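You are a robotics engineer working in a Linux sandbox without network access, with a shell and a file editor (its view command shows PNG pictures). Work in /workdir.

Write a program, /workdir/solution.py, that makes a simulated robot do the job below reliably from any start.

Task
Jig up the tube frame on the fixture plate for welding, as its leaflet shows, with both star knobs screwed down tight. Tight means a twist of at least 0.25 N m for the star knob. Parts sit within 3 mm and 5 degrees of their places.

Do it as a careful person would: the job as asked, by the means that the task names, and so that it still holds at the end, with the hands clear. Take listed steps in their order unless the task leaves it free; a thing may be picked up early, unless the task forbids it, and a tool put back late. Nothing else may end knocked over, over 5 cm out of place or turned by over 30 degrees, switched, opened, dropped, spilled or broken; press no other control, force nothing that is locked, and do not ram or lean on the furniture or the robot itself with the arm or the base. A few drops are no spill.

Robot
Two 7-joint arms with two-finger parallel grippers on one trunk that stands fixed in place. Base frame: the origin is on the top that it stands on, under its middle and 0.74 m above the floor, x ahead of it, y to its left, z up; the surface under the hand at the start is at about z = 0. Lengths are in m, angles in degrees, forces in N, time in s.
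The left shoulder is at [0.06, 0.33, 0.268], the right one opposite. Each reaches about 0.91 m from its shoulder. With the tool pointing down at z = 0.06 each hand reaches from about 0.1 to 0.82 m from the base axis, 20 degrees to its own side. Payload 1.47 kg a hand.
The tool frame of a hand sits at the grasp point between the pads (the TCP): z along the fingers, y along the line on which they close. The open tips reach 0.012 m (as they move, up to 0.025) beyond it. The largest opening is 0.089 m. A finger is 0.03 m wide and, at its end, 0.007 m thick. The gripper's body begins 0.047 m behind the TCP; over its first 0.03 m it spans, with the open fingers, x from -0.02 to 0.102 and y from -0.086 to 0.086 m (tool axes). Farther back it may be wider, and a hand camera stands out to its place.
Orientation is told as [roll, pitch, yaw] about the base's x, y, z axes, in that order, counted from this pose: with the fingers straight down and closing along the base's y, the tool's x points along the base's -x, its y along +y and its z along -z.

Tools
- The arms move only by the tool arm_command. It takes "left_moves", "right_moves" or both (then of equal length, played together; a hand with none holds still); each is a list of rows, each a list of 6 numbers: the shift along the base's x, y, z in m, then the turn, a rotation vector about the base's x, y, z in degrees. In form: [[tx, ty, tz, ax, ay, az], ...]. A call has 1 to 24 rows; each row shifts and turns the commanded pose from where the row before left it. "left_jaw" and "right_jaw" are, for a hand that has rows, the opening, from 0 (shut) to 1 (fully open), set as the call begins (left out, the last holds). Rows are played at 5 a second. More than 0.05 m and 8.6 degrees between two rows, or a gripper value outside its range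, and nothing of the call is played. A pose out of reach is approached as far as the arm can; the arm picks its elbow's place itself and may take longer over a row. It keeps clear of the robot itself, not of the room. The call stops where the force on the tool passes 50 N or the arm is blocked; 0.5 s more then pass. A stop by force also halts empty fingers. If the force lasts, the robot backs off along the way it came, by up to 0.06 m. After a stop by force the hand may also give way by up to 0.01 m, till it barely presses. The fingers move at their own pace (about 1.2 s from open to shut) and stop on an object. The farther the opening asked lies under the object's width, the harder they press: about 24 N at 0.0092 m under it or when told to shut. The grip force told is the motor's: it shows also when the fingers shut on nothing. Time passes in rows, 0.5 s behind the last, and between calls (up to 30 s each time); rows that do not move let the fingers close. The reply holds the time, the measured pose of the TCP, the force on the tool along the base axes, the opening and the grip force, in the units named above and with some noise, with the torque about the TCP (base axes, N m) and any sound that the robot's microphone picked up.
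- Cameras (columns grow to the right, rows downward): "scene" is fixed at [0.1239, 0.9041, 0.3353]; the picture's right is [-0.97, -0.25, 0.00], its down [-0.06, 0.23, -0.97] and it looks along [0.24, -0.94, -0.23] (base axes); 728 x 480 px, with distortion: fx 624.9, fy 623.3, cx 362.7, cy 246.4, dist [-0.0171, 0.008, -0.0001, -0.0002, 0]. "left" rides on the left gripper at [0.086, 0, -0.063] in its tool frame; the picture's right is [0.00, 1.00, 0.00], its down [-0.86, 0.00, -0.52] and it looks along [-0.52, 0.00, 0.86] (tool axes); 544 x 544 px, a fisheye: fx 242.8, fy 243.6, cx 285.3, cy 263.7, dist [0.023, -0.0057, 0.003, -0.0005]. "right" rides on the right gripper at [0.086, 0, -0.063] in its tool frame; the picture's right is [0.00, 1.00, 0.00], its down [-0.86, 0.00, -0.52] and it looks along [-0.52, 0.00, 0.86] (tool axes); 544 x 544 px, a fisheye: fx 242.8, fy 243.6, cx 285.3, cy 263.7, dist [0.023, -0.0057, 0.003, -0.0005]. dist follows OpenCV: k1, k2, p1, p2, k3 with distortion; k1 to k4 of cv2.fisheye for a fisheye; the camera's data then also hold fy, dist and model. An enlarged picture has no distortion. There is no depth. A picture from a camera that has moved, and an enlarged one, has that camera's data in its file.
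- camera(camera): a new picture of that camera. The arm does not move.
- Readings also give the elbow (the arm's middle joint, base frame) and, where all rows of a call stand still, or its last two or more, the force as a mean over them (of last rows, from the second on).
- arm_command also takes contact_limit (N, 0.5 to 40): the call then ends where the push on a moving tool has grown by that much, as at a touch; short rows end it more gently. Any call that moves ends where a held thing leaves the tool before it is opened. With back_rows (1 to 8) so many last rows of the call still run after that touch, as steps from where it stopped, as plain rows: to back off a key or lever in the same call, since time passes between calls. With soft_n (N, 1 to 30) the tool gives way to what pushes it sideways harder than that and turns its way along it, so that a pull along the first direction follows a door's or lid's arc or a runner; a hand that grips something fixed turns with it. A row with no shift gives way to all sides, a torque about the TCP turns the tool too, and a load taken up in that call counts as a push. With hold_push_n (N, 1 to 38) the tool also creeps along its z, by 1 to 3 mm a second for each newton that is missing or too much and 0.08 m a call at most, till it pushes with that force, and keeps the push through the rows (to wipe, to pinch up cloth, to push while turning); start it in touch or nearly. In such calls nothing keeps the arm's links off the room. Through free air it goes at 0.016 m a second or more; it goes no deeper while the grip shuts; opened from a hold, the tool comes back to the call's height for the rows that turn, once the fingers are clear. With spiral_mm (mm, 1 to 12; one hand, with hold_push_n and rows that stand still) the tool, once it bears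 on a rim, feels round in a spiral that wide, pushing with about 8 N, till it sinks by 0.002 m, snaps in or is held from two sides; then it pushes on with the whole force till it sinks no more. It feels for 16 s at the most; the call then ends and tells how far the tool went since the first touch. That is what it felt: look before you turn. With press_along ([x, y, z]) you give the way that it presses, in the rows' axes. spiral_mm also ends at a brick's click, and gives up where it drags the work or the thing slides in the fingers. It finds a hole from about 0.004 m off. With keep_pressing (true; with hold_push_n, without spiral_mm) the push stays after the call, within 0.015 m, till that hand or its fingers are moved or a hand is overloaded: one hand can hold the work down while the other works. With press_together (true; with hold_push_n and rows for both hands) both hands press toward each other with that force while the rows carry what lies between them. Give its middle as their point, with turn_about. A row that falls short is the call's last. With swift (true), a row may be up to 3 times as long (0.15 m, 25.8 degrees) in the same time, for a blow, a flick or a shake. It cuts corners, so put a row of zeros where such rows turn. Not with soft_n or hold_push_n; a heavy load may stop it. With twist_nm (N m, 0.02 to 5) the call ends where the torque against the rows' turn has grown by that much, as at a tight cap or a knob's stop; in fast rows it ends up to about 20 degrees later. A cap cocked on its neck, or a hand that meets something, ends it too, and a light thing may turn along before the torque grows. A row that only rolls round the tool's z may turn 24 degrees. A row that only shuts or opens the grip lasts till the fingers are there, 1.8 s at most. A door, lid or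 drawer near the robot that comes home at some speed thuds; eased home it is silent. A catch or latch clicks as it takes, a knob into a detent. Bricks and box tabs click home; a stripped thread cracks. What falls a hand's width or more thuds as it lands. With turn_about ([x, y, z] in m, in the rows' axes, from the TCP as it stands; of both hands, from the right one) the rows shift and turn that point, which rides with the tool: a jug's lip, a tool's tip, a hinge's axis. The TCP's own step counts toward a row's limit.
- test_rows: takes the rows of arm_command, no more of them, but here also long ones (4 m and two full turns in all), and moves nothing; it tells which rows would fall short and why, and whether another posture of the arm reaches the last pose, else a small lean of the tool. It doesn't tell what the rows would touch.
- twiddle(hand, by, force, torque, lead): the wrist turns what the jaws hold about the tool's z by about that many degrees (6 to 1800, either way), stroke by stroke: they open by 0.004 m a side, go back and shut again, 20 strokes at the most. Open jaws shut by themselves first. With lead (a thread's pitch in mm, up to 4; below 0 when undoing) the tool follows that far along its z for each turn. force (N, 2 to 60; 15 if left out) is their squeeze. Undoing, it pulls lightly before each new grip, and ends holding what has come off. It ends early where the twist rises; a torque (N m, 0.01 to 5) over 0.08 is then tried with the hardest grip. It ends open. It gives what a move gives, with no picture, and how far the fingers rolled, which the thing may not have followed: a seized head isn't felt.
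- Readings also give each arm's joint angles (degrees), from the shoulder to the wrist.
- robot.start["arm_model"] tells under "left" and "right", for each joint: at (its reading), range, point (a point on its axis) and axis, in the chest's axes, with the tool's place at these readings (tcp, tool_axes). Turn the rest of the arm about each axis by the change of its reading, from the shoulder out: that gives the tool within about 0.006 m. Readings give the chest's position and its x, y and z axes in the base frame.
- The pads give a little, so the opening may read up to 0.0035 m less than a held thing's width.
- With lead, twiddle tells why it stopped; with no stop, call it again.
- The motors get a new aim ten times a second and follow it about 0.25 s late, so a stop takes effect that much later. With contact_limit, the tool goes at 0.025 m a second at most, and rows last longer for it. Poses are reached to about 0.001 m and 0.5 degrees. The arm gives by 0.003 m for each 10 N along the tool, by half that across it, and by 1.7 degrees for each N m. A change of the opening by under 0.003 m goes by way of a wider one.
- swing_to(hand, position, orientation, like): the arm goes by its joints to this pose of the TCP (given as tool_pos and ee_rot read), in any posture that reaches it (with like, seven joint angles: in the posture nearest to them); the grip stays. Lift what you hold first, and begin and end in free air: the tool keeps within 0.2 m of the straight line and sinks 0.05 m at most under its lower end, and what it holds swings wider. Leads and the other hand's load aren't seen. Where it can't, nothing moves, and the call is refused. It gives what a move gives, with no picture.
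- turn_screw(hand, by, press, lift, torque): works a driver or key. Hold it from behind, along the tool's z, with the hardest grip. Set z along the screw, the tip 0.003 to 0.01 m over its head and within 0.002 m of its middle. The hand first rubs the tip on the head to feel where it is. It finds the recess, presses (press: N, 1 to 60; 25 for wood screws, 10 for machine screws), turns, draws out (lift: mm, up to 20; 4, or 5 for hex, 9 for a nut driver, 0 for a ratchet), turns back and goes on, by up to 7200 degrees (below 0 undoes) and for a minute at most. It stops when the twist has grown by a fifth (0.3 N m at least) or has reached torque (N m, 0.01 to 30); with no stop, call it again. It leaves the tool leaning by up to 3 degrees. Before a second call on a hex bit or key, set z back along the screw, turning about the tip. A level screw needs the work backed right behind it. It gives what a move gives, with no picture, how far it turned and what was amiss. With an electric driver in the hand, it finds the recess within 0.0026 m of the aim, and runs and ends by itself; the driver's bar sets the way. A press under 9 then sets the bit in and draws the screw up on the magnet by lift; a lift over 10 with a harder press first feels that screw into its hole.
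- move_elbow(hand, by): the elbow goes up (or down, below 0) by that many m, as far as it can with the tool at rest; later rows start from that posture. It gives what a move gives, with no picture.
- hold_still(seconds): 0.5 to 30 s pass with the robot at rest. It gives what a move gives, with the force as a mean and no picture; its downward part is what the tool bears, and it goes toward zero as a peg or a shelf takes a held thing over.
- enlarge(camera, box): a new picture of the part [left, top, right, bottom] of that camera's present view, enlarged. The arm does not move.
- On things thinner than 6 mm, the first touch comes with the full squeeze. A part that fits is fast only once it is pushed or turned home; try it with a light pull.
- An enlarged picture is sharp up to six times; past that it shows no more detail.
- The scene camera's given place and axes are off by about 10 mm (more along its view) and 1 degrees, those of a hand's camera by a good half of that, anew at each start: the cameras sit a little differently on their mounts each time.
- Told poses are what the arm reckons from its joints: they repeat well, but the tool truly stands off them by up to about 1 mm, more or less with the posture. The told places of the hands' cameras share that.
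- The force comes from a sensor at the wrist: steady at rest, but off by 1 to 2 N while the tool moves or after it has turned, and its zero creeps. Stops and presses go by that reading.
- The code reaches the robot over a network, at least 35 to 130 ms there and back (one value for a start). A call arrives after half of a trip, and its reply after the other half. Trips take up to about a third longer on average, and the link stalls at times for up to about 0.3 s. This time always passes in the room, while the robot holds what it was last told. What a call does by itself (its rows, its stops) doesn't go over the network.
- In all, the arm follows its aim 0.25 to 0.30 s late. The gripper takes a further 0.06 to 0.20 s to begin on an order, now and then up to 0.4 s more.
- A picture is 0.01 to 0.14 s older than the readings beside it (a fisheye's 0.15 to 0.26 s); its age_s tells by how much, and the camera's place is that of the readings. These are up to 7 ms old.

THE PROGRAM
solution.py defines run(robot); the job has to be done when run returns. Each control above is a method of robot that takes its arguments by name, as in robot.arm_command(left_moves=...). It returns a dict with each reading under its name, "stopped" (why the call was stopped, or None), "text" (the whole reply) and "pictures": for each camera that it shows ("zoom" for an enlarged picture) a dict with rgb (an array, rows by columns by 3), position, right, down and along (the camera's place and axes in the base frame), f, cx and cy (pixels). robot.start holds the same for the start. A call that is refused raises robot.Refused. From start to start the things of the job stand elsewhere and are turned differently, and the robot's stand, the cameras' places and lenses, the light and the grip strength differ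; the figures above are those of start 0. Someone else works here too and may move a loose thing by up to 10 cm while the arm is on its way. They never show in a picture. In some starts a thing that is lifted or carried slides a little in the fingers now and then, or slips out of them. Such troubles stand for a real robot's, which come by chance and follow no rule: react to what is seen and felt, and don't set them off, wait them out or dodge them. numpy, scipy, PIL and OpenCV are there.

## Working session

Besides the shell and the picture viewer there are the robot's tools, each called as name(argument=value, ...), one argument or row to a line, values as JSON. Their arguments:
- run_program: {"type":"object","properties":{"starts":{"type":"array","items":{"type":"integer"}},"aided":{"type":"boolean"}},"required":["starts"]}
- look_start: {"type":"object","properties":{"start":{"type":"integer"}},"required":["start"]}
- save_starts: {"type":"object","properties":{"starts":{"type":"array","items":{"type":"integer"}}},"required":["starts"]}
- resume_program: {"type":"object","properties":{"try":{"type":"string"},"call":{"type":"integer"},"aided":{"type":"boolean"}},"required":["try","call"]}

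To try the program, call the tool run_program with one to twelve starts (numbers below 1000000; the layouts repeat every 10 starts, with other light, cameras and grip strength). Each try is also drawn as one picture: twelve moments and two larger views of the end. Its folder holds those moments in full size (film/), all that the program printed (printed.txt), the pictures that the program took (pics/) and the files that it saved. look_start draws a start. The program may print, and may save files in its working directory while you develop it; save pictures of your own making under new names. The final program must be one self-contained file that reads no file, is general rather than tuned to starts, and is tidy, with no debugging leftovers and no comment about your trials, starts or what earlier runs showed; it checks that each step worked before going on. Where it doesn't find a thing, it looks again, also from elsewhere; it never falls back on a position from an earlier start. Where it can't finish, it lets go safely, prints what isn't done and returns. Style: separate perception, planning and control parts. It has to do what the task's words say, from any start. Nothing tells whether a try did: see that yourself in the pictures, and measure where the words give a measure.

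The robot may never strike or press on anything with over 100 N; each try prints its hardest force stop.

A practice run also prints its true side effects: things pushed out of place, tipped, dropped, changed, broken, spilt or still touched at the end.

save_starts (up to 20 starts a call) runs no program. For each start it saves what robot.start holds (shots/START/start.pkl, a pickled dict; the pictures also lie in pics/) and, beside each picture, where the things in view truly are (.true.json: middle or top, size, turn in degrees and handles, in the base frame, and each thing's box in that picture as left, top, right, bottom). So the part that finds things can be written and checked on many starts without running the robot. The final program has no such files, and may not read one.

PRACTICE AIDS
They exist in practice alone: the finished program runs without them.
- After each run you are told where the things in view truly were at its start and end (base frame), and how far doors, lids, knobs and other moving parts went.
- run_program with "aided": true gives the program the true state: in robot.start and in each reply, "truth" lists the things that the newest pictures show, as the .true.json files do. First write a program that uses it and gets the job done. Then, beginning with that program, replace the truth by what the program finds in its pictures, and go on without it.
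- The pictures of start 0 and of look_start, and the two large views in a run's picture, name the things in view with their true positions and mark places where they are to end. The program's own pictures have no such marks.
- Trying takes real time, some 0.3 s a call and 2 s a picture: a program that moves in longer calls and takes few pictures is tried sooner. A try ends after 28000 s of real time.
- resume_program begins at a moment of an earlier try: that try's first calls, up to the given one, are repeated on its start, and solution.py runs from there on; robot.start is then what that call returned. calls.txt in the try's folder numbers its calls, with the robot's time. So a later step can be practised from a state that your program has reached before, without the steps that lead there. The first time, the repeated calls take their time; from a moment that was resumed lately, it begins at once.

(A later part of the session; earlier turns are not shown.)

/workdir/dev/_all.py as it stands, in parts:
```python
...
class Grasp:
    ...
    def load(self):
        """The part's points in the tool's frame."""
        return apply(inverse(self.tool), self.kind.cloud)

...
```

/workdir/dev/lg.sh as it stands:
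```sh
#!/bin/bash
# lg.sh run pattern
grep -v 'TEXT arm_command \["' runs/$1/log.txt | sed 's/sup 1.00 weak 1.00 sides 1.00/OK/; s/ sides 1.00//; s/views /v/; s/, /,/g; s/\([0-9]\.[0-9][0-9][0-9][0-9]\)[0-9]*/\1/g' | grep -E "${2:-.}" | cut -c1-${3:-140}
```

```bash
cd /workdir && dev/lg.sh 018_start21 "STEP|MISHAP|MOVE|SEARCH|UNWIND|SECOND" 200 | head -70
```

```text
36 82 STEP 0 stop pin 1
56 116 STEP 1 stop pin 1
76 140 STEP 2 stop pin 1
97 182 STEP 3 stop pin 1
117 206 STEP 4 stop pin 1
137 229 STEP 5 stop pin 1
157 251 STEP 6 long tube 1
183 285 STEP 7 long tube 1
208 313 STEP 8 short tube 1
233 360 STEP 9 short tube 1
261 398 STEP 10 corner gusset 1
283 426 STEP 10 corner gusset 2
283 426 UNWIND [ 138.1  -61.2  -83.6  131.9  -63.8   75.9 -136.2]
298 444 STEP 10 corner gusset 3
298 444 UNWIND [ 152.9  -46.8  -97.8  113.4  -50.6   69.  -149.3]
312 457 SEARCH corner gusset [ 0.364 -0.048  0.037] TRUE [([377,-61,38],0)]
369 557 SEARCH corner gusset [ 0.43  -0.094  0.03 ] TRUE [([377,-61,38],0)]
382 598 MOVE [591.5,-141.4,137.5,-1.4,3.9,-87.4] [590.5,-144.3,127.8,-2.1,4.0,-87.6] [-0.5  0.1  0.1] [ 145.4  -45.2 -112.3   99.   -40.9   66.3  -48.3]
382 598 MISHAP the right arm did not get through: stopped in row 1 (right hand): the force on the tool passed its limit at 50 N (the readings are from after the stop); the commanded pose is now the me
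385 603 STEP 10 corner gusset 4
397 614 SEARCH corner gusset [ 0.588 -0.141  0.056] TRUE [([377,-61,38],0)]
427 664 SEARCH corner gusset [ 0.43  -0.094  0.03 ] TRUE [([377,-61,38],0)]
484 759 SEARCH corner gusset [ 0.43  -0.304  0.03 ] TRUE [([377,-61,38],0)]
527 830 SEARCH corner gusset [0.43  0.126 0.03 ] TRUE [([377,-61,38],0)]
557 883 UNWIND [127.5 -60.9 -88.7 114.  -62.5  79.9  59.4]
572 908 SEARCH corner gusset [ 0.19  -0.094  0.03 ] TRUE [([377,-61,38],0)]
587 941 SEARCH corner gusset [ 0.19  -0.304  0.03 ] TRUE [([377,-61,38],0)]
621 1004 SEARCH corner gusset [0.19  0.126 0.03 ] TRUE [([377,-61,38],0)]
648 1057 SEARCH corner gusset [0.43  0.336 0.03 ] TRUE [([377,-61,38],0)]
684 1111 SEARCH corner gusset [0.19  0.336 0.03 ] TRUE [([377,-61,38],0)]
717 1166 MISHAP the fingers met something on their way to the corner gusset
718 1167 STEP 10 corner gusset 5
718 1167 UNWIND [ 162.   -40.5 -112.8   99.6  -62.1   68.3  -27.3]
726 1176 SEARCH corner gusset [ 0.612 -0.043  0.079] TRUE [([377,-61,38],0)]
751 1223 SEARCH corner gusset [ 0.43  -0.094  0.03 ] TRUE [([377,-61,38],0)]
793 1299 UNWIND [ 143.4  -24.1 -115.8  117.7  -26.8   54.    21.9]
808 1325 SEARCH corner gusset [0.43  0.126 0.03 ] TRUE [([377,-61,38],0)]
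829 1372 UNWIND [ 157.3  -28.4 -126.   108.   -26.9   57.5   42.7]
850 1412 STEP 10 corner gusset 6
862 1420 SEARCH corner gusset [0.493 0.081 0.023] TRUE [([377,-61,38],0)]
919 1505 SEARCH corner gusset [0.43  0.126 0.03 ] TRUE [([377,-61,38],0)]
962 1579 SEARCH corner gusset [ 0.43  -0.094  0.03 ] TRUE [([377,-61,38],0)]
998 1641 STEP 11 corner gusset 1
998 1641 UNWIND [ 141.1   49.  -111.   146.4   50.1   66.5  -24.5]
1012 1664 STEP 6 long tube 2
1024 1675 SEARCH long tube [0.249 0.015 0.044] TRUE [([249,15,44],0)]
1054 1763 STEP 6 long tube 3
1066 1773 SEARCH long tube [0.24  0.316 0.014] TRUE [([247,315,10],90)]
1104 1864 STEP 6 long tube 4
1116 1873 SEARCH long tube [0.262 0.317 0.043] TRUE [([262,316,10],90)]
1157 1958 STEP 6 long tube 5
1157 1958 UNWIND [ 128.5  -41.5 -123.3  121.   -21.2   92.9  -64. ]
1171 1971 SEARCH long tube [0.26  0.316 0.014] TRUE [([266,314,10],180)]
1223 2055 STEP 11 corner gusset 2
1245 2088 STEP 11 corner gusset 3
1259 2105 STEP 11 corner gusset 4
1271 2113 SEARCH corner gusset [0.288 0.078 0.037] TRUE [([277,91,38],0)]
1286 2138 STEP 12 clamp bar 1
1298 2151 STEP 6 long tube 6
1310 2160 SEARCH long tube [0.249 0.016 0.044] TRUE [([249,12,44],180)]
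1325 2186 STEP 12 clamp bar 2
1337 2206 STEP 6 long tube 7
1350 2221 SEARCH long tube [0.248 0.013 0.044] TRUE [([249,12,44],180)]
1365 2249 STEP 12 clamp bar 3
1377 2267 STEP 9 short tube 2
1377 2267 UNWIND [ 149.6  -24.7 -110.3  112.2  -26.4   61.5 -129. ]
1392 2285 SEARCH short tube [0.324 0.118 0.043] TRUE [([325,118,44],0)]
1407 2320 STEP 12 clamp bar 4
1419 2340 STEP 9 short tube 3
1431 2349 SEARCH short tube [0.324 0.119 0.043] TRUE [([325,118,44],0)]
```

View /workdir/runs/018_start21/film.png

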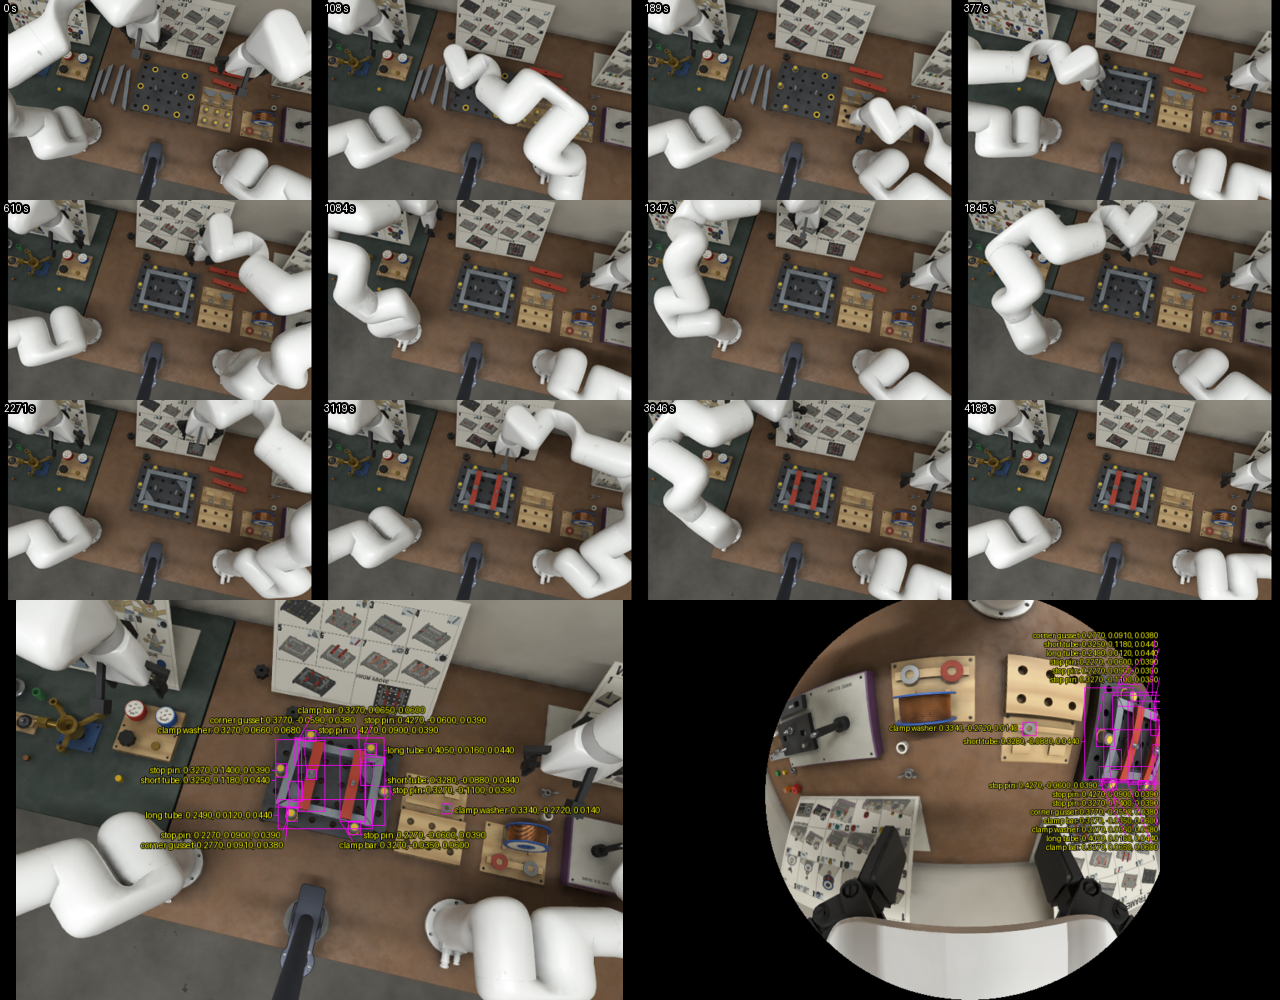

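```bash
cd /workdir && dev/lg.sh 018_start21 . 250 | awk '$1>=261 && $1<=400' | head -70
```

```text
261 398   again ([1.53,0.61,-0.63],0.0,0.01) OK v1
261 398 STEP 10 corner gusset 1
261 398   options right 2
263 401   chose right [372.4,-200.8,36.9,0.0,0.0,-89.7] [363.8,-47.0,59.6,0.0,0.0,45.1] 0
265 405   before grasp ([-0.91,-0.26,-0.18],-0.1,0.0) OK v1 0.0359 0.007
269 408   down [0.6,0.1,0.1,-0.0,-0.0,0.0] False [-0.5 -0.7 -0.7]
270 409   shut 0.0319 0.0318
275 417   in hand ([-0.57,-0.55,-0.07],0.01,0.33) sup 1.00 weak 1.00 sides 0.83 v1 1
275 417   local plate [-0.04 -0.01 -0.22] sup 0.95 weak 0.95 v0
280 422   lowered [-0.1,-0.4,-0.3,-0.1,0.1,-0.4] False [-0.4 -0.3 -0.9]
283 426   inspect ([0.48,0.65,-0.61],-0.36,0.0) OK v1
283 426 STEP 10 corner gusset 2
283 426   options right 4
283 426 UNWIND [ 138.1  -61.2  -83.6  131.9  -63.8   75.9 -136.2]
286 430   chose right [352.1,-23.1,59.7,0.0,0.0,44.7] [368.8,-39.3,60.3,0.0,0.0,45.1] 0
293 439   pushed [-2.2,1.4,0.0,0.1,-0.3,-0.3] True [-1.3  1.1  0.1]
295 441   inspect ([0.99,0.48,-0.44],-0.63,0.0) sup 1.00 weak 1.00 sides 0.67 v1
298 444   again ([0.37,0.49,-1.01],-0.63,0.0) sup 0.67 weak 0.00 v1
298 444 STEP 10 corner gusset 3
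298 444 UNWIND [ 152.9  -46.8  -97.8  113.4  -50.6   69.  -149.3]
312 457 SEARCH corner gusset [ 0.364 -0.048  0.037] TRUE [([377,-61,38],0)]
312 457   strays corner gusset 4 [([536,121,18],64,'m0.91 s0.73 w0.58',True),([534,-88,21],67,'m0.81 s0.69 w0.38',True),([536,53,20],60,'m0.79 s0.72 w0.25',True)]
327 490   close TRUE [([377,-61,38],0)]
327 490   strays corner gusset 5 [([551,131,17],78,'m0.79 s0.63 w0.53',True)]
342 512   close TRUE [([377,-61,38],0)]
342 512   strays corner gusset 5 [([551,-60,29],63,'m0.81 s0.66 w0.50',True),([544,-93,17],82,'m0.74 s0.60 w0.45',True),([551,-118,25],63,'m0.69 s0.57 w0.40',True)]
357 538   close TRUE [([377,-61,38],0)]
357 538   strays corner gusset 5 [([546,50,17],68,'m0.84 s0.68 w0.52',True),([559,53,67],91,'m0.79 s0.63 w0.54',True),([543,79,12],96,'m0.69 s0.59 w0.33',True)]
369 557 SEARCH corner gusset [ 0.43  -0.094  0.03 ] TRUE [([377,-61,38],0)]
369 557   strays corner gusset 4 [([541,-60,20],69,'m0.92 s0.80 w0.42',True),([587,-141,56],87,'m0.92 s0.77 w0.50',True),([376,-60,43],20,'m0.92 s0.77 w0.51',True)]
378 584   close TRUE [([377,-61,38],0)]
378 584   strays corner gusset 3 [([588,-141,56],88,'m0.97 s0.77 w0.67',True),([590,-117,73],90,'m0.80 s0.70 w0.31',True),([571,-150,81],32,'m0.71 s0.59 w0.38',True)]
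378 584   options right 0
378 584   options left 0
378 584   options right 38
379 584   chose right [589.9,-144.3,110.8,-2.1,4.0,-87.6] [103.8,-177.8,62.6,42.0,0.0,-100.0] 0
381 597   before grasp ([-1.81,-0.01,-0.11],-0.66,1.09) sup 0.67 weak 0.50 v1 0.0128 0.007
382 598 TEXT arm_command ['stops so far: 1,the hardest at 50 N']
382 598 MOVE [591.5,-141.4,137.5,-1.4,3.9,-87.4] [590.5,-144.3,127.8,-2.1,4.0,-87.6] [-0.5  0.1  0.1] [ 145.4  -45.2 -112.3   99.   -40.9   66.3  -48.3]
382 598 MISHAP the right arm did not get through: stopped in row 1 (right hand): the force on the tool passed its limit at 50 N (the readings are from after the stop); the commanded pose is now the measured one
383 599 TEXT arm_command ['stops so far: 1,the hardest at 50 N']
384 601 TEXT arm_command ['stops so far: 1,the hardest at 50 N']
385 603 STEP 10 corner gusset 4
387 608 TEXT arm_command ['stops so far: 1,the hardest at 50 N']
390 610 TEXT arm_command ['stops so far: 1,the hardest at 50 N']
393 612 TEXT arm_command ['stops so far: 1,the hardest at 50 N']
396 614 TEXT arm_command ['stops so far: 1,the hardest at 50 N']
397 614 SEARCH corner gusset [ 0.588 -0.141  0.056] TRUE [([377,-61,38],0)]
397 614   strays corner gusset 4 [([604,-17,72],67,'m0.95 s0.77 w0.58',True),([593,6,61],88,'m0.89 s0.77 w0.67',True),([703,-87,21],98,'m0.85 s0.66 w0.62',True)]
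399 637 TEXT arm_command ['stops so far: 1,the hardest at 50 N']
```

```bash
cd /workdir && dev/lg.sh 018_start22 "inspect|again|review|STEP 1[0-9]|pushed|UNW|set up|twi|SEARCH|strays" 170; dev/lg.sh 018_start21 "set up" 200
```

```text
36 81 set up ([327.07,14.51,34.0],-0.02,0.0) []
54 131   pushed home [-0.8,-0.2,-0.1,0.1,-0.8,-0.2] [0.1 0.2 0.2] stopped in row 6 (right hand): it sank and bears again,or is held from two sides; the commanded pose is 
57 134   inspect ([-0.61,-0.22,0.19],-0.0,0.0) OK v1
77 159   inspect ([-0.14,0.09,0.07],-0.0,0.0) OK v1
97 184   inspect ([0.28,-0.37,0.05],-0.0,0.0) OK v1
117 208   inspect ([-0.64,-0.07,0.15],-0.0,0.0) OK v1
137 232   inspect ([-0.28,-0.48,0.23],-0.0,0.0) OK v1
157 255   inspect ([-0.92,-0.05,0.1],-0.0,0.0) OK v1
183 288   inspect ([-0.59,0.56,-0.11],0.28,0.0) OK v1
208 317   inspect ([0.73,-0.2,-0.2],0.01,0.0) OK v1
234 345   inspect ([0.66,-0.2,-0.57],0.04,0.0) OK v1
261 380   inspect ([-0.07,-0.56,0.07],0.33,0.0) OK v1
261 380 STEP 10 corner gusset 1
283 409   inspect ([0.6,0.7,-0.12],-0.17,0.0) OK v1
283 409 STEP 10 corner gusset 2
283 409 UNWIND [ 138.2  -64.8  -82.8  132.   -66.2   78.5 -135.5]
293 422   pushed [-1.9,1.5,-0.0,0.2,0.1,-0.2] True [-0.8  0.6  0.2]
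295 424   inspect ([0.29,0.47,-0.23],0.08,0.0) sup 1.00 weak 1.00 sides 0.50 v1
298 427   again ([0.32,0.49,-0.31],0.11,0.0) sup 1.00 weak 1.00 sides 0.83 v1
298 427 STEP 11 corner gusset 1
298 427 UNWIND [ 155.6  -35.7 -105.3  115.3  -40.1   60.8 -155.7]
320 455   inspect ([-0.85,-0.21,-1.05],0.03,0.0) sup 0.94 weak 0.67 v1
320 455 STEP 11 corner gusset 2
329 469   pushed [1.5,-1.5,0.2,-0.3,-0.1,0.0] True [ 1.  -1.1 -0.1]
331 471   inspect ([0.86,0.48,-0.26],-0.19,0.0) sup 1.00 weak 1.00 sides 0.33 v0
334 474   again ([0.9,0.42,-0.32],-0.27,0.0) sup 1.00 weak 1.00 sides 0.83 v1
334 474 STEP 12 clamp bar 1
346 483   review stop pin ([-0.02,0.36,0.36],0.0,0.84) sup 0.97 weak 0.84 v4
346 483   review stop pin ([0.41,0.38,0.32],-0.0,0.86) sup 0.96 weak 0.91 v4
346 483   review stop pin ([0.18,0.27,0.15],-0.0,0.72) sup 0.82 weak 0.71 v3
346 483   review stop pin ([0.7,0.4,-0.33],-0.0,0.78) sup 0.98 weak 0.91 v4
346 483   review stop pin ([0.16,-0.25,0.15],-0.0,0.44) sup 0.97 weak 0.84 v1
346 483   review stop pin ([0.09,-0.08,0.27],-0.0,0.14) sup 0.97 weak 0.86 v2
346 483   review long tube ([-0.65,0.12,0.79],0.06,0.22) OK v3
346 483   review long tube ([0.74,-0.42,0.33],0.1,0.97) sup 0.97 weak 0.89 v4
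346 483   review short tube ([1.6,-0.27,-0.91],-1.02,0.14) sup 0.97 weak 0.88 v3
346 483   review short tube ([0.43,-0.59,0.14],-0.77,0.11) sup 0.97 weak 0.89 v4
346 483   review corner gusset ([-0.68,0.6,-0.32],0.02,0.33) sup 0.98 weak 0.91 sides 0.83 v3
346 483   review corner gusset ([0.3,0.47,0.52],-0.37,0.38) sup 0.97 weak 0.86 sides 0.83 v4
368 514   inspect ([1.0,-0.1,-0.18],-0.05,0.0) sup 0.99 weak 0.98 sides 0.80 v1
371 516   again ([1.5,-0.17,0.38],-0.02,0.0) sup 1.00 weak 1.00 sides 0.60 v1
371 516 STEP 12 clamp bar 2
371 516 UNWIND [151.5  21.1 -89.  131.   27.   52.   45.2]
386 534 SEARCH clamp bar [0.327 0.065 0.06 ] TRUE [([328,65,60],0)]
386 534   strays clamp bar 4 [([328,65,60],180,'m1.14 s0.92 w0.71',True),([351,74,76],93,'m0.68 s0.58 w0.33',True)]
401 572   strays clamp bar 5 [([328,65,60],180,'m1.18 s0.95 w0.77',True)]
401 572 STEP 13 clamp bar 1
423 613   inspect ([0.16,-0.04,0.69],0.09,0.0) sup 0.99 weak 0.98 sides 0.80 v1
426 615   again ([0.49,-0.1,0.34],0.08,0.0) sup 1.00 weak 1.00 sides 0.60 v1
426 615 STEP 13 clamp bar 2
438 623 SEARCH clamp bar [ 0.327 -0.035  0.06 ] TRUE [([328,-35,60],0)]
438 623   strays clamp bar 4 [([327,-36,61],0,'m1.11 s0.92 w0.62',True)]
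453 650   strays clamp bar 5 [([328,-36,60],0,'m1.10 s0.92 w0.60',True)]
453 650 STEP 14 clamp washer 1
473 681   inspect ([0.49,0.08,-0.23],0.08,0.01) sup 0.91 weak 0.75 sides 0.80 v0
476 683   again ([0.37,0.18,-0.12],0.0,0.0) sup 1.00 weak 1.00 sides 0.80 v1
476 683 STEP 15 clamp washer 1
494 719   pushed home [-0.6,0.5,-0.1,-0.3,-0.1,0.3] [ 1.8 -1.   6.5]
497 723   inspect ([-1.5,0.39,0.18],-0.0,0.0) sup 0.62 weak 0.25 sides 0.80 v0
500 725   again ([-0.61,0.39,-0.08],0.0,0.0) sup 1.00 weak 1.00 sides 0.80 v1
500 725 STEP 16 star knob 1
524 830 TEXT twiddle ['fingers rolled: 910.0','strokes: 6']
525 891 TEXT twiddle ['fingers rolled: 659.0','strokes: 6','stopped: the twist at the wrist rose to the torque asked for']
525 891   twiddled [-0.4,0.6,0.4,-0.9,-0.3,-195.0] the twist at the wrist rose to the torque asked for [0.08 0.05 0.03]
527 894   twist 0.0388 [0.0,0.1,0.0,0.1,0.0,-0.4] stopped in row 3 (left hand): the torque grew by the amount asked; the commanded pose is now the measured one [-0.14  0.
529 897 STEP 17 star knob 1
552 997 TEXT twiddle ['fingers rolled: 950.0','strokes: 6']
553 1056 TEXT twiddle ['fingers rolled: 617.0','strokes: 6','stopped: the twist at the wrist rose to the torque asked for']
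553 1056   twiddled [0.3,0.2,0.4,-0.4,-0.9,-206.2] the twist at the wrist rose to the torque asked for [0.03 0.02 0.01]
555 1059   twist 0.0384 [0.0,0.1,0.0,0.0,0.1,-0.4] stopped in row 3 (left hand): the torque grew by the amount asked; the commanded pose is now the measured one [-0.02  0
569 1072   review stop pin ([-0.13,0.57,0.15],0.0,0.69) sup 0.97 weak 0.86 v3
569 1072   review stop pin ([0.39,0.67,-0.01],-0.0,0.65) sup 1.00 weak 0.99 v3
569 1072   review stop pin ([-0.06,0.38,0.73],0.0,1.21) sup 0.83 weak 0.76 v4
569 1072   review stop pin ([0.58,0.66,0.04],-0.0,0.31) sup 1.00 weak 0.98 v2
569 1072   review stop pin ([0.14,0.14,0.47],-0.0,0.66) sup 0.87 weak 0.75 v2
569 1072   review stop pin ([0.07,0.27,-0.03],-0.0,0.17) sup 0.97 weak 0.83 v2
569 1072   review long tube ([-0.82,-0.08,0.26],0.11,0.64) OK v3
569 1072   review long tube ([1.15,-0.38,-0.06],0.07,0.81) sup 0.97 weak 0.87 v3
569 1072   review short tube ([1.29,0.26,-0.15],-0.99,1.4) OK v2
569 1072   review short tube ([0.59,-0.79,-0.1],-0.7,0.13) sup 0.99 weak 0.96 v4
569 1072   review corner gusset ([-0.74,0.36,-0.16],0.19,0.77) sup 0.90 weak 0.58 sides 0.83 v1
569 1072   review corner gusset ([0.32,0.65,0.35],0.16,0.58) sup 0.99 weak 0.95 sides 0.67 v0
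569 1072   review clamp bar ([0.85,0.66,-0.12],-179.89,0.31) sup 1.00 weak 0.99 sides 0.80 v4
569 1072   review clamp bar ([1.04,0.62,-0.21],-179.83,0.39) sup 0.99 weak 0.98 sides 0.80 v2
569 1072   review clamp washer ([0.37,0.18,-0.12],0.0,0.0) sup 0.00 weak 0.00 sides 0.00 v0
569 1072   review clamp washer ([-0.61,0.39,-0.08],0.0,0.0) sup 0.00 weak 0.00 sides 0.00 v0
36 82 set up ([325.85,15.78,34.0],0.07,0.0) []
```

```bash
cd /workdir && dev/lg.sh 018_start21 . 210 | grep -v TEXT | awk '$1>=955 && $1<=1160' | head -70; python3 - <<'EOF'
import pickle
s=pickle.load(open('/workdir/shots/0/start.pkl','rb'))
for j in s['arm_model']['right']['joints'] if 'joints' in s['arm_model']['right'] else s['arm_model']['right']: print(j)
EOF
```

```text
962 1579 SEARCH corner gusset [ 0.43  -0.094  0.03 ] TRUE [([377,-61,38],0)]
962 1579   strays corner gusset 4 [([597,74,62],66,'m0.94 s0.79 w0.50',True),([610,-190,65],91,'m0.87 s0.74 w0.42',True),([375,-59,47],33,'m0.82 s0.68 w0.47',True)]
971 1608   close TRUE [([377,-61,38],0)]
971 1608   strays corner gusset 3 [([604,80,66],94,'m0.83 s0.70 w0.42',True),([592,99,75],92,'m0.75 s0.62 w0.45',True),([623,81,58],59,'m0.72 s0.60 w0.42',True)]
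983 1623   close TRUE [([377,-61,38],0)]
983 1623   strays corner gusset 4 [([597,-200,18],91,'m0.70 s0.57 w0.42',True),([604,-166,65],91,'m0.69 s0.58 w0.39',True)]
998 1641   close TRUE [([377,-61,38],0)]
998 1641   strays corner gusset 5 [([376,-60,37],1,'m0.99 s0.80 w0.63',True),([372,-57,56],60,'m0.73 s0.58 w0.48',True)]
998 1641 STEP 11 corner gusset 1
998 1641 UNWIND [ 141.1   49.  -111.   146.4   50.1   66.5  -24.5]
1012 1664   review stop pin ([0.45,0.49,-0.15],-0.0,1.42) sup 0.94 weak 0.74 v3
1012 1664   review stop pin ([0.42,-0.13,0.1],-0.01,1.61) sup 0.95 weak 0.90 v4
1012 1664   review stop pin ([-0.31,-0.21,0.18],0.01,1.9) sup 0.82 weak 0.62 v2
1012 1664   review stop pin ([0.56,0.35,-0.48],0.01,1.29) sup 0.95 weak 0.84 v4
1012 1664   review stop pin ([0.19,0.6,-0.22],0.0,1.55) sup 0.84 weak 0.55 v2
1012 1664   review stop pin ([0.44,-0.58,-1.16],0.0,1.4) sup 0.90 weak 0.69 v3
1012 1664   review long tube ([1.63,-0.0,2.33],0.03,0.03) sup 0.87 weak 0.71 v2
1012 1664   review long tube ([0.2,-0.45,-0.38],0.14,2.47) OK v4
1012 1664   review short tube ([-0.06,-0.39,-0.85],-0.79,2.1) sup 0.95 weak 0.79 v3
1012 1664   review short tube ([2.02,0.31,0.12],0.09,2.42) sup 0.82 weak 0.29 v3
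1012 1664   review corner gusset ([0.91,0.52,-0.65],-0.5,1.34) sup 0.98 weak 0.92 sides 0.83 v4
1012 1664 STEP 6 long tube 2
1024 1675 SEARCH long tube [0.249 0.015 0.044] TRUE [([249,15,44],0)]
1024 1675   strays long tube 4 [([248,16,44],90,'m1.22 s0.96 w0.88',True),([210,35,65],92,'m0.69 s0.60 w0.30',True),([214,35,84],38,'m0.68 s0.59 w0.29',True)]
1039 1711   close TRUE [([249,15,44],0)]
1039 1711   strays long tube 5 [([248,16,44],91,'m1.21 s0.95 w0.87',True)]
1039 1711   options left 0
1039 1711   options right 0
1039 1711   options left 26
1041 1743   chose left [247.8,15.9,72.6,-0.9,-0.1,90.1] [263.0,315.8,30.7,54.0,0.0,90.0] 0
1043 1747   before grasp ([0.4,0.53,-0.16],0.38,0.16) sup 0.96 weak 0.88 v1 0.026 0.0066
1047 1751   down [-0.1,-0.7,-0.5,0.1,0.5,0.1] False [ 0.3 -0.1  0.3]
1048 1752   shut 0.0199 0.02
1052 1760   set down [0.4,0.2,-1.4,0.2,-0.0,0.1] True [0.  0.1 0.3]
1054 1763 STEP 6 long tube 3
1066 1773 SEARCH long tube [0.24  0.316 0.014] TRUE [([247,315,10],90)]
1066 1773   strays long tube 4 [([247,317,9],88,'m1.30 s1.00 w1.00',True),([244,317,28],78,'m0.83 s0.70 w0.43',True)]
1081 1811   close TRUE [([247,315,10],90)]
1081 1811   strays long tube 5 [([247,316,10],89,'m1.30 s1.00 w1.00',True),([248,317,29],100,'m0.73 s0.61 w0.38',True)]
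1093 1832   review stop pin ([0.53,0.24,-0.21],-0.0,0.63) sup 0.88 weak 0.80 v4
1093 1832   review stop pin ([0.59,-0.37,-0.2],-0.01,1.24) sup 0.99 weak 0.96 v4
1093 1832   review stop pin ([0.26,-0.15,-0.11],0.09,0.23) sup 0.86 weak 0.75 v3
1093 1832   review stop pin ([0.58,0.21,-0.62],-0.0,0.56) sup 0.97 weak 0.90 v3
1093 1832   review stop pin ([0.03,0.4,-0.46],0.0,0.33) OK v1
1093 1832   review stop pin ([-0.09,-0.26,-0.17],0.0,0.07) sup 0.99 weak 0.93 v2
1093 1832   review long tube ([0.36,-0.48,-0.36],-0.02,1.17) OK v4
1093 1832   review short tube ([-0.62,-0.48,-1.38],-0.71,1.18) OK v2
1093 1832   review short tube ([1.82,0.18,-0.38],-0.31,0.72) sup 1.00 weak 0.99 v4
1093 1832   review corner gusset ([0.72,0.68,-0.69],-0.86,0.42) sup 0.95 weak 0.76 v3
1093 1832   options left 0
1093 1832   options left 26
1097 1832   options left 80
1098 1832   chose left [246.8,316.4,44.0,0.0,0.0,45.0] [261.8,316.4,44.0,0.0,0.0,45.0] 0
1102 1862   drag from [0.4,-0.1,-1.1,0.1,0.2,0.1]
1103 1863   dragged [15.5,0.3,-1.2,0.1,0.0,0.1] [15.0,0.0,0.0,0.0,0.0,0.0] [-2.2 -0.3  7.1]
1104 1864 STEP 6 long tube 4
1116 1873 SEARCH long tube [0.262 0.317 0.043] TRUE [([262,316,10],90)]
1116 1873   strays long tube 4 [([261,317,9],89,'m1.30 s1.00 w1.00',True),([259,316,28],79,'m0.77 s0.68 w0.29',True),([284,487,7],100,'m0.76 s0.64 w0.40',np.False_)]
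1131 1906   close TRUE [([262,316,10],90)]
1131 1906   strays long tube 5 [([261,317,9],89,'m1.30 s1.00 w1.00',True)]
1143 1927   review stop pin ([0.41,0.39,-0.24],-0.0,0.58) sup 0.92 weak 0.80 v4
1143 1927   review stop pin ([0.51,-0.22,-0.29],-0.01,1.27) sup 1.00 weak 0.98 v4
1143 1927   review stop pin ([0.17,0.04,0.05],0.0,1.07) sup 0.81 weak 0.58 v2
1143 1927   review stop pin ([0.53,0.27,-0.71],-0.0,0.3) sup 1.00 weak 0.99 v3
1143 1927   review stop pin ([-0.23,0.37,-0.85],0.0,0.07) OK v1
1143 1927   review stop pin ([-0.18,-0.3,-0.37],0.0,0.51) sup 0.97 weak 0.85 v2
1143 1927   review long tube ([0.38,-0.39,-0.46],0.01,1.22) OK v4
1143 1927   review short tube ([-0.71,-0.48,-1.63],-0.72,0.76) sup 0.96 weak 0.86 v2
1143 1927   review short tube ([1.94,0.02,-0.41],-0.31,0.78) OK v4
1143 1927   review corner gusset ([0.73,0.55,-0.83],-0.86,0.48) sup 0.94 weak 0.67 v3
at
range
point
axis
slides
tcp
tool_axes
```

```bash
cd /workdir && dev/lg.sh 018_start21 . 190 | grep -v "TEXT\|review" | awk '$1>=1430' | head -75
```

```text
1431 2349 SEARCH short tube [0.324 0.119 0.043] TRUE [([325,118,44],0)]
1431 2349   strays short tube 4 [([324,119,43],1,'m1.16 s0.93 w0.75',True),([226,58,66],35,'m0.91 s0.76 w0.50',True),([215,44,33],80,'m0.84 s0.69 w0.50',True)]
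1446 2384   close TRUE [([325,118,44],0)]
1446 2384   strays short tube 5 [([324,119,44],1,'m1.21 s0.96 w0.86',True)]
1446 2384 STEP 12 clamp bar 5
1458 2403   options right 80
1460 2409   chose right [503.0,-260.2,26.4,0.0,0.0,-92.5] [325.8,65.8,80.9,0.0,0.0,-179.9] 0
1462 2413   before grasp ([0.34,0.52,0.42],0.01,0.0) OK v1 0.031 0.01
1466 2417   down [0.9,0.4,9.5,0.1,0.1,-0.0] True [-0.3 -0.1  0.1]
1466 2417 MISHAP the fingers met something on their way to the clamp bar
1467 2418 STEP 12 clamp bar 6
1479 2426 SEARCH clamp bar [ 0.503 -0.26   0.006] TRUE [([485,-169,6],0)]
1479 2426   strays clamp bar 4 [([485,-168,6],1,'m1.30 s1.00 w1.00',True),([489,-163,23],78,'m0.78 s0.60 w0.58',True),([446,-289,50],86,'m0.62 s0.53 w0.31',True)]
1494 2455   close TRUE [([485,-169,6],0)]
1494 2455   strays clamp bar 5 [([485,-168,6],1,'m1.30 s1.00 w1.00',True),([489,-153,22],72,'m0.56 s0.46 w0.33',True)]
1506 2471   options right 80
1507 2471   chose right [485.0,-168.1,26.6,-0.7,-0.1,-92.6] [325.8,65.8,80.9,0.0,0.0,-179.9] 0
1509 2478   before grasp ([-0.12,0.02,0.16],0.05,0.0) OK v1 0.031 0.0101
1513 2482   down [-0.3,-0.0,0.1,-0.1,0.3,0.4] False [0.  0.6 0.2]
1514 2483   shut 0.0247 0.025
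1518 2489   in hand ([-0.15,-0.23,0.05],-0.11,0.35) OK v1 1
1518 2489   local plate [ 0.26 -0.39 -0.17] sup 0.98 weak 0.98 v0
1523 2495   lowered [0.5,0.1,0.6,0.1,-0.0,-0.1] False [ 0.6 -0.6  0.3]
1526 2498   inspect ([-0.05,-0.54,0.22],0.02,0.0) sup 0.94 weak 0.83 sides 0.80 v1
1529 2500   again ([0.49,-0.63,0.39],-0.03,0.0) sup 0.98 weak 0.95 sides 0.60 v1
1529 2500 STEP 12 clamp bar 7
1529 2500 UNWIND [159.2 -23.3 -90.6 130.8 -29.6  52.9  87.5]
1544 2518 SEARCH clamp bar [0.326 0.066 0.06 ] TRUE [([327,65,60],0)]
1544 2518   strays clamp bar 4 [([326,65,60],0,'m1.16 s0.94 w0.71',True),([340,63,27],80,'m0.52 s0.50 w0.08',True)]
1559 2545   close TRUE [([327,65,60],0)]
1559 2545   strays clamp bar 5 [([326,65,59],0,'m1.12 s0.92 w0.66',True)]
1559 2545 STEP 13 clamp bar 1
1559 2545   options right 80
1561 2559   chose right [438.6,-289.1,26.1,0.0,0.0,-96.1] [325.9,-34.2,80.9,0.0,0.0,-179.9] 0
1563 2563   before grasp ([0.15,0.36,0.66],0.01,0.0) OK v1 0.031 0.01
1567 2567   down [-0.0,-0.0,0.2,0.5,-0.2,-0.0] False [-0.1 -0.2 -0.3]
1568 2568   shut 0.0247 0.025
1572 2574   in hand ([-0.15,-0.01,0.31],-0.09,0.09) sup 0.99 weak 0.98 v1 1
1572 2574   local plate [ 0.19 -0.11 -0.07] sup 0.95 weak 0.95 v0
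1577 2580   lowered [0.3,-0.3,0.3,0.1,0.2,-0.1] True [ 0.1 -0.4 -1.4]
1580 2583   inspect ([0.44,-0.06,0.13],-0.16,0.0) sup 0.94 weak 0.83 sides 0.80 v1
1583 2585   again ([0.66,-0.32,0.47],-0.12,0.0) sup 0.99 weak 0.97 sides 0.60 v1
1583 2585 STEP 13 clamp bar 2
1595 2593 SEARCH clamp bar [ 0.326 -0.034  0.06 ] TRUE [([327,-35,60],0)]
1595 2593   strays clamp bar 4 [([326,-34,60],0,'m1.06 s0.90 w0.54',True),([361,76,51],80,'m0.68 s0.58 w0.32',False),([363,-43,42],104,'m0.64 s0.56 w0.27',True)]
1610 2623   close TRUE [([327,-35,60],0)]
1610 2623   strays clamp bar 5 [([326,-34,60],0,'m1.06 s0.90 w0.52',True)]
1610 2623 STEP 14 clamp washer 1
1610 2623   options right 80
1611 2623   chose right [333.5,-208.8,36.8,0.0,-0.0,-180.0] [325.8,65.8,90.9,0.0,0.0,-179.9] 0
1613 2635   before grasp ([0.09,0.55,0.19],-0.0,0.0) OK v1 0.03 0.004
1617 2639   down [-0.5,0.5,0.0,-0.3,0.0,-0.3] False [-0.5 -0.4 -0.4]
1618 2640   shut 0.024 0.024
1622 2645   in hand ([-1.26,-0.06,0.75],-0.0,0.08) OK v1 1
1622 2645   local plate [ 0.18 -0.33  0.16] sup 0.94 weak 0.94 v0
1627 2649   lowered [0.1,0.6,0.5,-0.2,0.3,-0.1] False [ 0.6 -0.2  2.8]
1630 2653   inspect ([-0.15,0.08,-0.01],0.0,0.0) sup 1.00 weak 1.00 sides 0.80 v0
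1633 2655   again ([-6.25,-1.69,-0.4],-0.63,0.01) sup 0.73 weak 0.50 v0
1633 2655 STEP 14 clamp washer 2
1646 2670 SEARCH clamp washer [0.326 0.066 0.068] TRUE []
1646 2670   strays clamp washer 4 [([326,66,68],2,'m1.18 s0.92 w0.84',False),([268,25,33],89,'m0.90 s0.75 w0.50',True),([218,157,48],56,'m0.81 s0.70 w0.38',True)]
1661 2691   close TRUE []
1661 2691   strays clamp washer 5 [([247,42,59],53,'m0.59 s0.51 w0.26',True)]
1676 2706   close TRUE []
1676 2706   strays clamp washer 5 [([218,168,1],101,'m0.95 s0.80 w0.50',True)]
1676 2706   options left 0
1676 2706   options right 0
1676 2706   options left 0
1676 2706   options right 0
1676 2706   options left 0
1676 2706   options right 0
1676 2706 MISHAP the hands cannot get at the clamp washer
1679 2740 STEP 14 clamp washer 3
1691 2748 SEARCH clamp washer [0.218 0.168 0.001] TRUE []
1691 2748   strays clamp washer 4 [([326,66,68],7,'m1.18 s0.94 w0.81',False),([95,309,6],54,'m1.03 s0.84 w0.62',True),([104,329,10],54,'m1.01 s0.81 w0.67',True)]
```

```bash
cd /workdir && dev/lg.sh 018_start21 . 170 | grep -v "TEXT\|review stop" | awk '$1>=1143 && $1<=1420' | grep -v "review cor\|close TRUE" | head -90; python3 - <<'EOF'
import pickle
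s=pickle.load(open('/workdir/shots/0/start.pkl','rb'))
print(s['arm_model']['right']['range'])
EOF
```

```text
1143 1927   review long tube ([0.38,-0.39,-0.46],0.01,1.22) OK v4
1143 1927   review short tube ([-0.71,-0.48,-1.63],-0.72,0.76) sup 0.96 weak 0.86 v2
1143 1927   review short tube ([1.94,0.02,-0.41],-0.31,0.78) OK v4
1143 1927   options left 0
1143 1927   options left 26
1144 1927   chose left [260.6,316.6,37.9,-1.1,-0.1,92.7] [283.0,315.8,30.7,54.0,0.0,90.0] 0
1146 1943   before grasp ([0.27,0.1,-0.02],0.37,0.12) OK v1 0.026 0.0066
1150 1946   down [-0.6,-0.0,0.3,-0.1,-0.3,0.0] False [0. 0. 0.]
1151 1948   shut 0.0199 0.02
1155 1955   set down [-0.1,-0.5,-0.6,-0.1,-0.1,-0.2] True [ 0.2 -0.2 -1.5]
1157 1958 STEP 6 long tube 5
1157 1958 UNWIND [ 128.5  -41.5 -123.3  121.   -21.2   92.9  -64. ]
1171 1971 SEARCH long tube [0.26  0.316 0.014] TRUE [([266,314,10],180)]
1171 1971   strays long tube 4 [([266,315,9],2,'m1.30 s1.00 w1.00',True),([266,317,28],32,'m0.80 s0.65 w0.50',True),([394,387,42],78,'m0.72 s0.59 w0.43',True)]
1186 1999   strays long tube 5 [([266,315,9],1,'m1.30 s1.00 w1.00',True)]
1198 2020   review long tube ([0.41,-0.38,-0.27],0.03,1.08) OK v4
1198 2020   review short tube ([-0.64,-0.52,-0.76],-0.75,0.49) sup 0.99 weak 0.96 v3
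1198 2020   review short tube ([1.83,-0.1,-0.53],-0.35,0.52) sup 0.98 weak 0.93 v3
1198 2020   options left 70
1199 2020   chose left [265.3,315.2,27.1,-1.1,-0.1,90.6] [248.3,15.7,62.0,0.0,0.0,270.1] 0
1201 2026   before grasp ([0.03,-0.04,0.32],-0.04,0.0) OK v1 0.026 0.0171
1205 2029   down [0.9,-0.3,-0.3,0.3,0.0,-0.1] False [ 0.1 -0.2  0.1]
1206 2031   shut 0.0199 0.02
1212 2040   in hand ([-1.22,-0.7,0.29],0.09,0.19) sup 0.99 weak 0.97 v2 2
1212 2040   local plate [ 0.46 -0.17 -0.11] sup 0.98 weak 0.98 v0
1219 2047   lowered [-0.0,0.8,10.4,0.2,-0.0,-0.1] True [-0.1  0.  -1.7]
1220 2052   pushed home [-0.5,-1.1,-1.0,0.2,-4.4,0.0] [-0.1  0.  -2.3] stopped in row 6 (left hand): it sank and bears again,or is held from two sides; the commanded pose
1223 2055   inspect ([-0.28,0.37,0.07],-0.07,0.0) sup 0.95 weak 0.86 v1
1223 2055 STEP 11 corner gusset 2
1223 2055   options right 2
1226 2064   chose right [372.6,-280.8,36.7,0.0,-0.0,-89.9] [287.9,78.6,59.6,0.0,0.0,-134.9] 0
1228 2068   before grasp ([-0.89,-0.5,0.13],0.12,0.0) OK v1 0.0358 0.007
1232 2072   down [-0.7,-0.3,-0.5,0.2,0.0,-0.1] False [ 0.1 -0.4 -0.5]
1233 2073   shut 0.0319 0.0318
1237 2079   in hand ([0.2,-0.65,-0.28],-0.03,0.33) sup 1.00 weak 1.00 sides 0.83 v1 1
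1237 2079   local plate [ 0.58 -0.39  0.38] sup 0.96 weak 0.96 v0
1242 2084   lowered [-0.2,0.2,-0.3,0.1,-0.1,0.1] True [0.4 0.  0.1]
1245 2088   inspect ([-0.32,0.09,-0.76],0.19,0.0) sup 0.94 weak 0.67 v1
1245 2088 STEP 11 corner gusset 3
1245 2088   options left 4
1247 2092   chose left [299.7,53.8,59.5,0.0,0.0,45.3] [282.9,70.9,60.3,0.0,0.0,45.1] 0
1254 2101   pushed [3.1,-2.6,1.2,-0.1,0.0,0.2] True [ 1.4 -0.5 -0.6]
1256 2103   inspect ([0.95,1.04,-0.38],-0.01,0.0) sup 1.00 weak 1.00 sides 0.33 v0
1259 2105   again ([0.65,0.85,-0.39],-0.1,0.01) sup 0.88 weak 0.62 sides 0.50 v0
1259 2105 STEP 11 corner gusset 4
1271 2113 SEARCH corner gusset [0.288 0.078 0.037] TRUE [([277,91,38],0)]
1271 2113   strays corner gusset 4 [([275,92,41],14,'m1.00 s0.84 w0.56',True),([122,269,43],151,'m0.92 s0.74 w0.61',True),([125,231,79],118,'m0.87 s0.68 w0.62',True)]
1286 2138   strays corner gusset 5 [([276,91,38],1,'m1.02 s0.83 w0.63',True),([282,93,50],54,'m0.61 s0.52 w0.30',True)]
1286 2138 STEP 12 clamp bar 1
1298 2151   review long tube ([-0.7,-0.39,-0.49],-0.03,1.12) sup 0.98 weak 0.95 v4
1298 2151   review short tube ([0.56,-0.63,-1.59],1.01,0.61) sup 0.99 weak 0.95 v2
1298 2151   review short tube ([2.27,-0.37,-0.46],-2.5,0.56) sup 0.98 weak 0.93 v4
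1298 2151   review long tube ([2.56,-0.13,0.52],-0.02,0.11) OK v3
1298 2151 STEP 6 long tube 6
1310 2160 SEARCH long tube [0.249 0.016 0.044] TRUE [([249,12,44],180)]
1310 2160   strays long tube 4 [([248,13,44],1,'m1.28 s0.99 w0.96',True),([235,1,76],111,'m0.79 s0.68 w0.38',True),([255,-6,67],102,'m0.78 s0.65 w0.43',True)]
1325 2186   strays long tube 5 [([248,13,44],2,'m1.27 s0.98 w0.95',True)]
1325 2186 STEP 12 clamp bar 2
1337 2206   review long tube ([-0.32,-0.32,-0.42],-0.01,1.18) sup 0.94 weak 0.86 v4
1337 2206   review short tube ([0.58,-0.27,-1.19],0.98,0.93) sup 0.96 weak 0.86 v2
1337 2206   review short tube ([2.4,-0.42,-0.31],-2.52,0.56) sup 0.97 weak 0.89 v4
1337 2206   review long tube ([2.49,-0.21,0.33],-0.01,0.35) OK v3
1337 2206 STEP 6 long tube 7
1350 2221 SEARCH long tube [0.248 0.013 0.044] TRUE [([249,12,44],180)]
1350 2221   strays long tube 4 [([248,14,43],0,'m1.28 s0.99 w0.96',True),([217,-8,36],44,'m0.72 s0.62 w0.55',True),([209,31,65],84,'m0.68 s0.58 w0.34',True)]
1365 2249   strays long tube 5 [([248,14,44],1,'m1.27 s0.99 w0.95',True)]
1365 2249 STEP 12 clamp bar 3
1377 2267   review long tube ([-1.49,-0.19,-0.31],0.09,2.22) sup 0.84 weak 0.46 v4
1377 2267   review short tube ([-0.75,-0.22,-0.9],0.88,1.9) sup 0.96 weak 0.89 v3
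1377 2267   review short tube ([2.89,-0.79,0.03],-2.28,2.32) sup 0.94 weak 0.79 v3
1377 2267   review long tube ([2.0,-0.21,0.08],0.05,0.31) sup 0.99 weak 0.97 v2
1377 2267 STEP 9 short tube 2
1377 2267 UNWIND [ 149.6  -24.7 -110.3  112.2  -26.4   61.5 -129. ]
1392 2285 SEARCH short tube [0.324 0.118 0.043] TRUE [([325,118,44],0)]
1392 2285   strays short tube 4 [([324,119,43],1,'m1.24 s0.97 w0.89',True),([219,12,44],12,'m0.95 s0.79 w0.56',True),([326,127,63],103,'m0.78 s0.63 w0.51',False)]
1407 2320   strays short tube 5 [([324,119,43],0,'m1.26 s0.98 w0.94',True)]
1407 2320 STEP 12 clamp bar 4
1419 2340   review long tube ([-0.2,-0.35,-0.47],0.05,0.45) sup 0.95 weak 0.86 v4
1419 2340   review short tube ([-0.24,-0.26,-0.41],0.89,0.27) sup 0.96 weak 0.89 v3
1419 2340   review long tube ([2.19,-0.1,-0.32],0.02,0.27) sup 1.00 weak 0.98 v2
1419 2340   review short tube ([2.48,-0.42,-0.03],-2.5,0.22) sup 0.97 weak 0.89 v3
1419 2340 STEP 9 short tube 3
[[-175.0, 175.0], [-116.0, 118.0], [-175.0, 175.0], [-3.0, 181.0], [-175.0, 175.0], [-95.0, 178.0], [-175.0, 175.0]]
```

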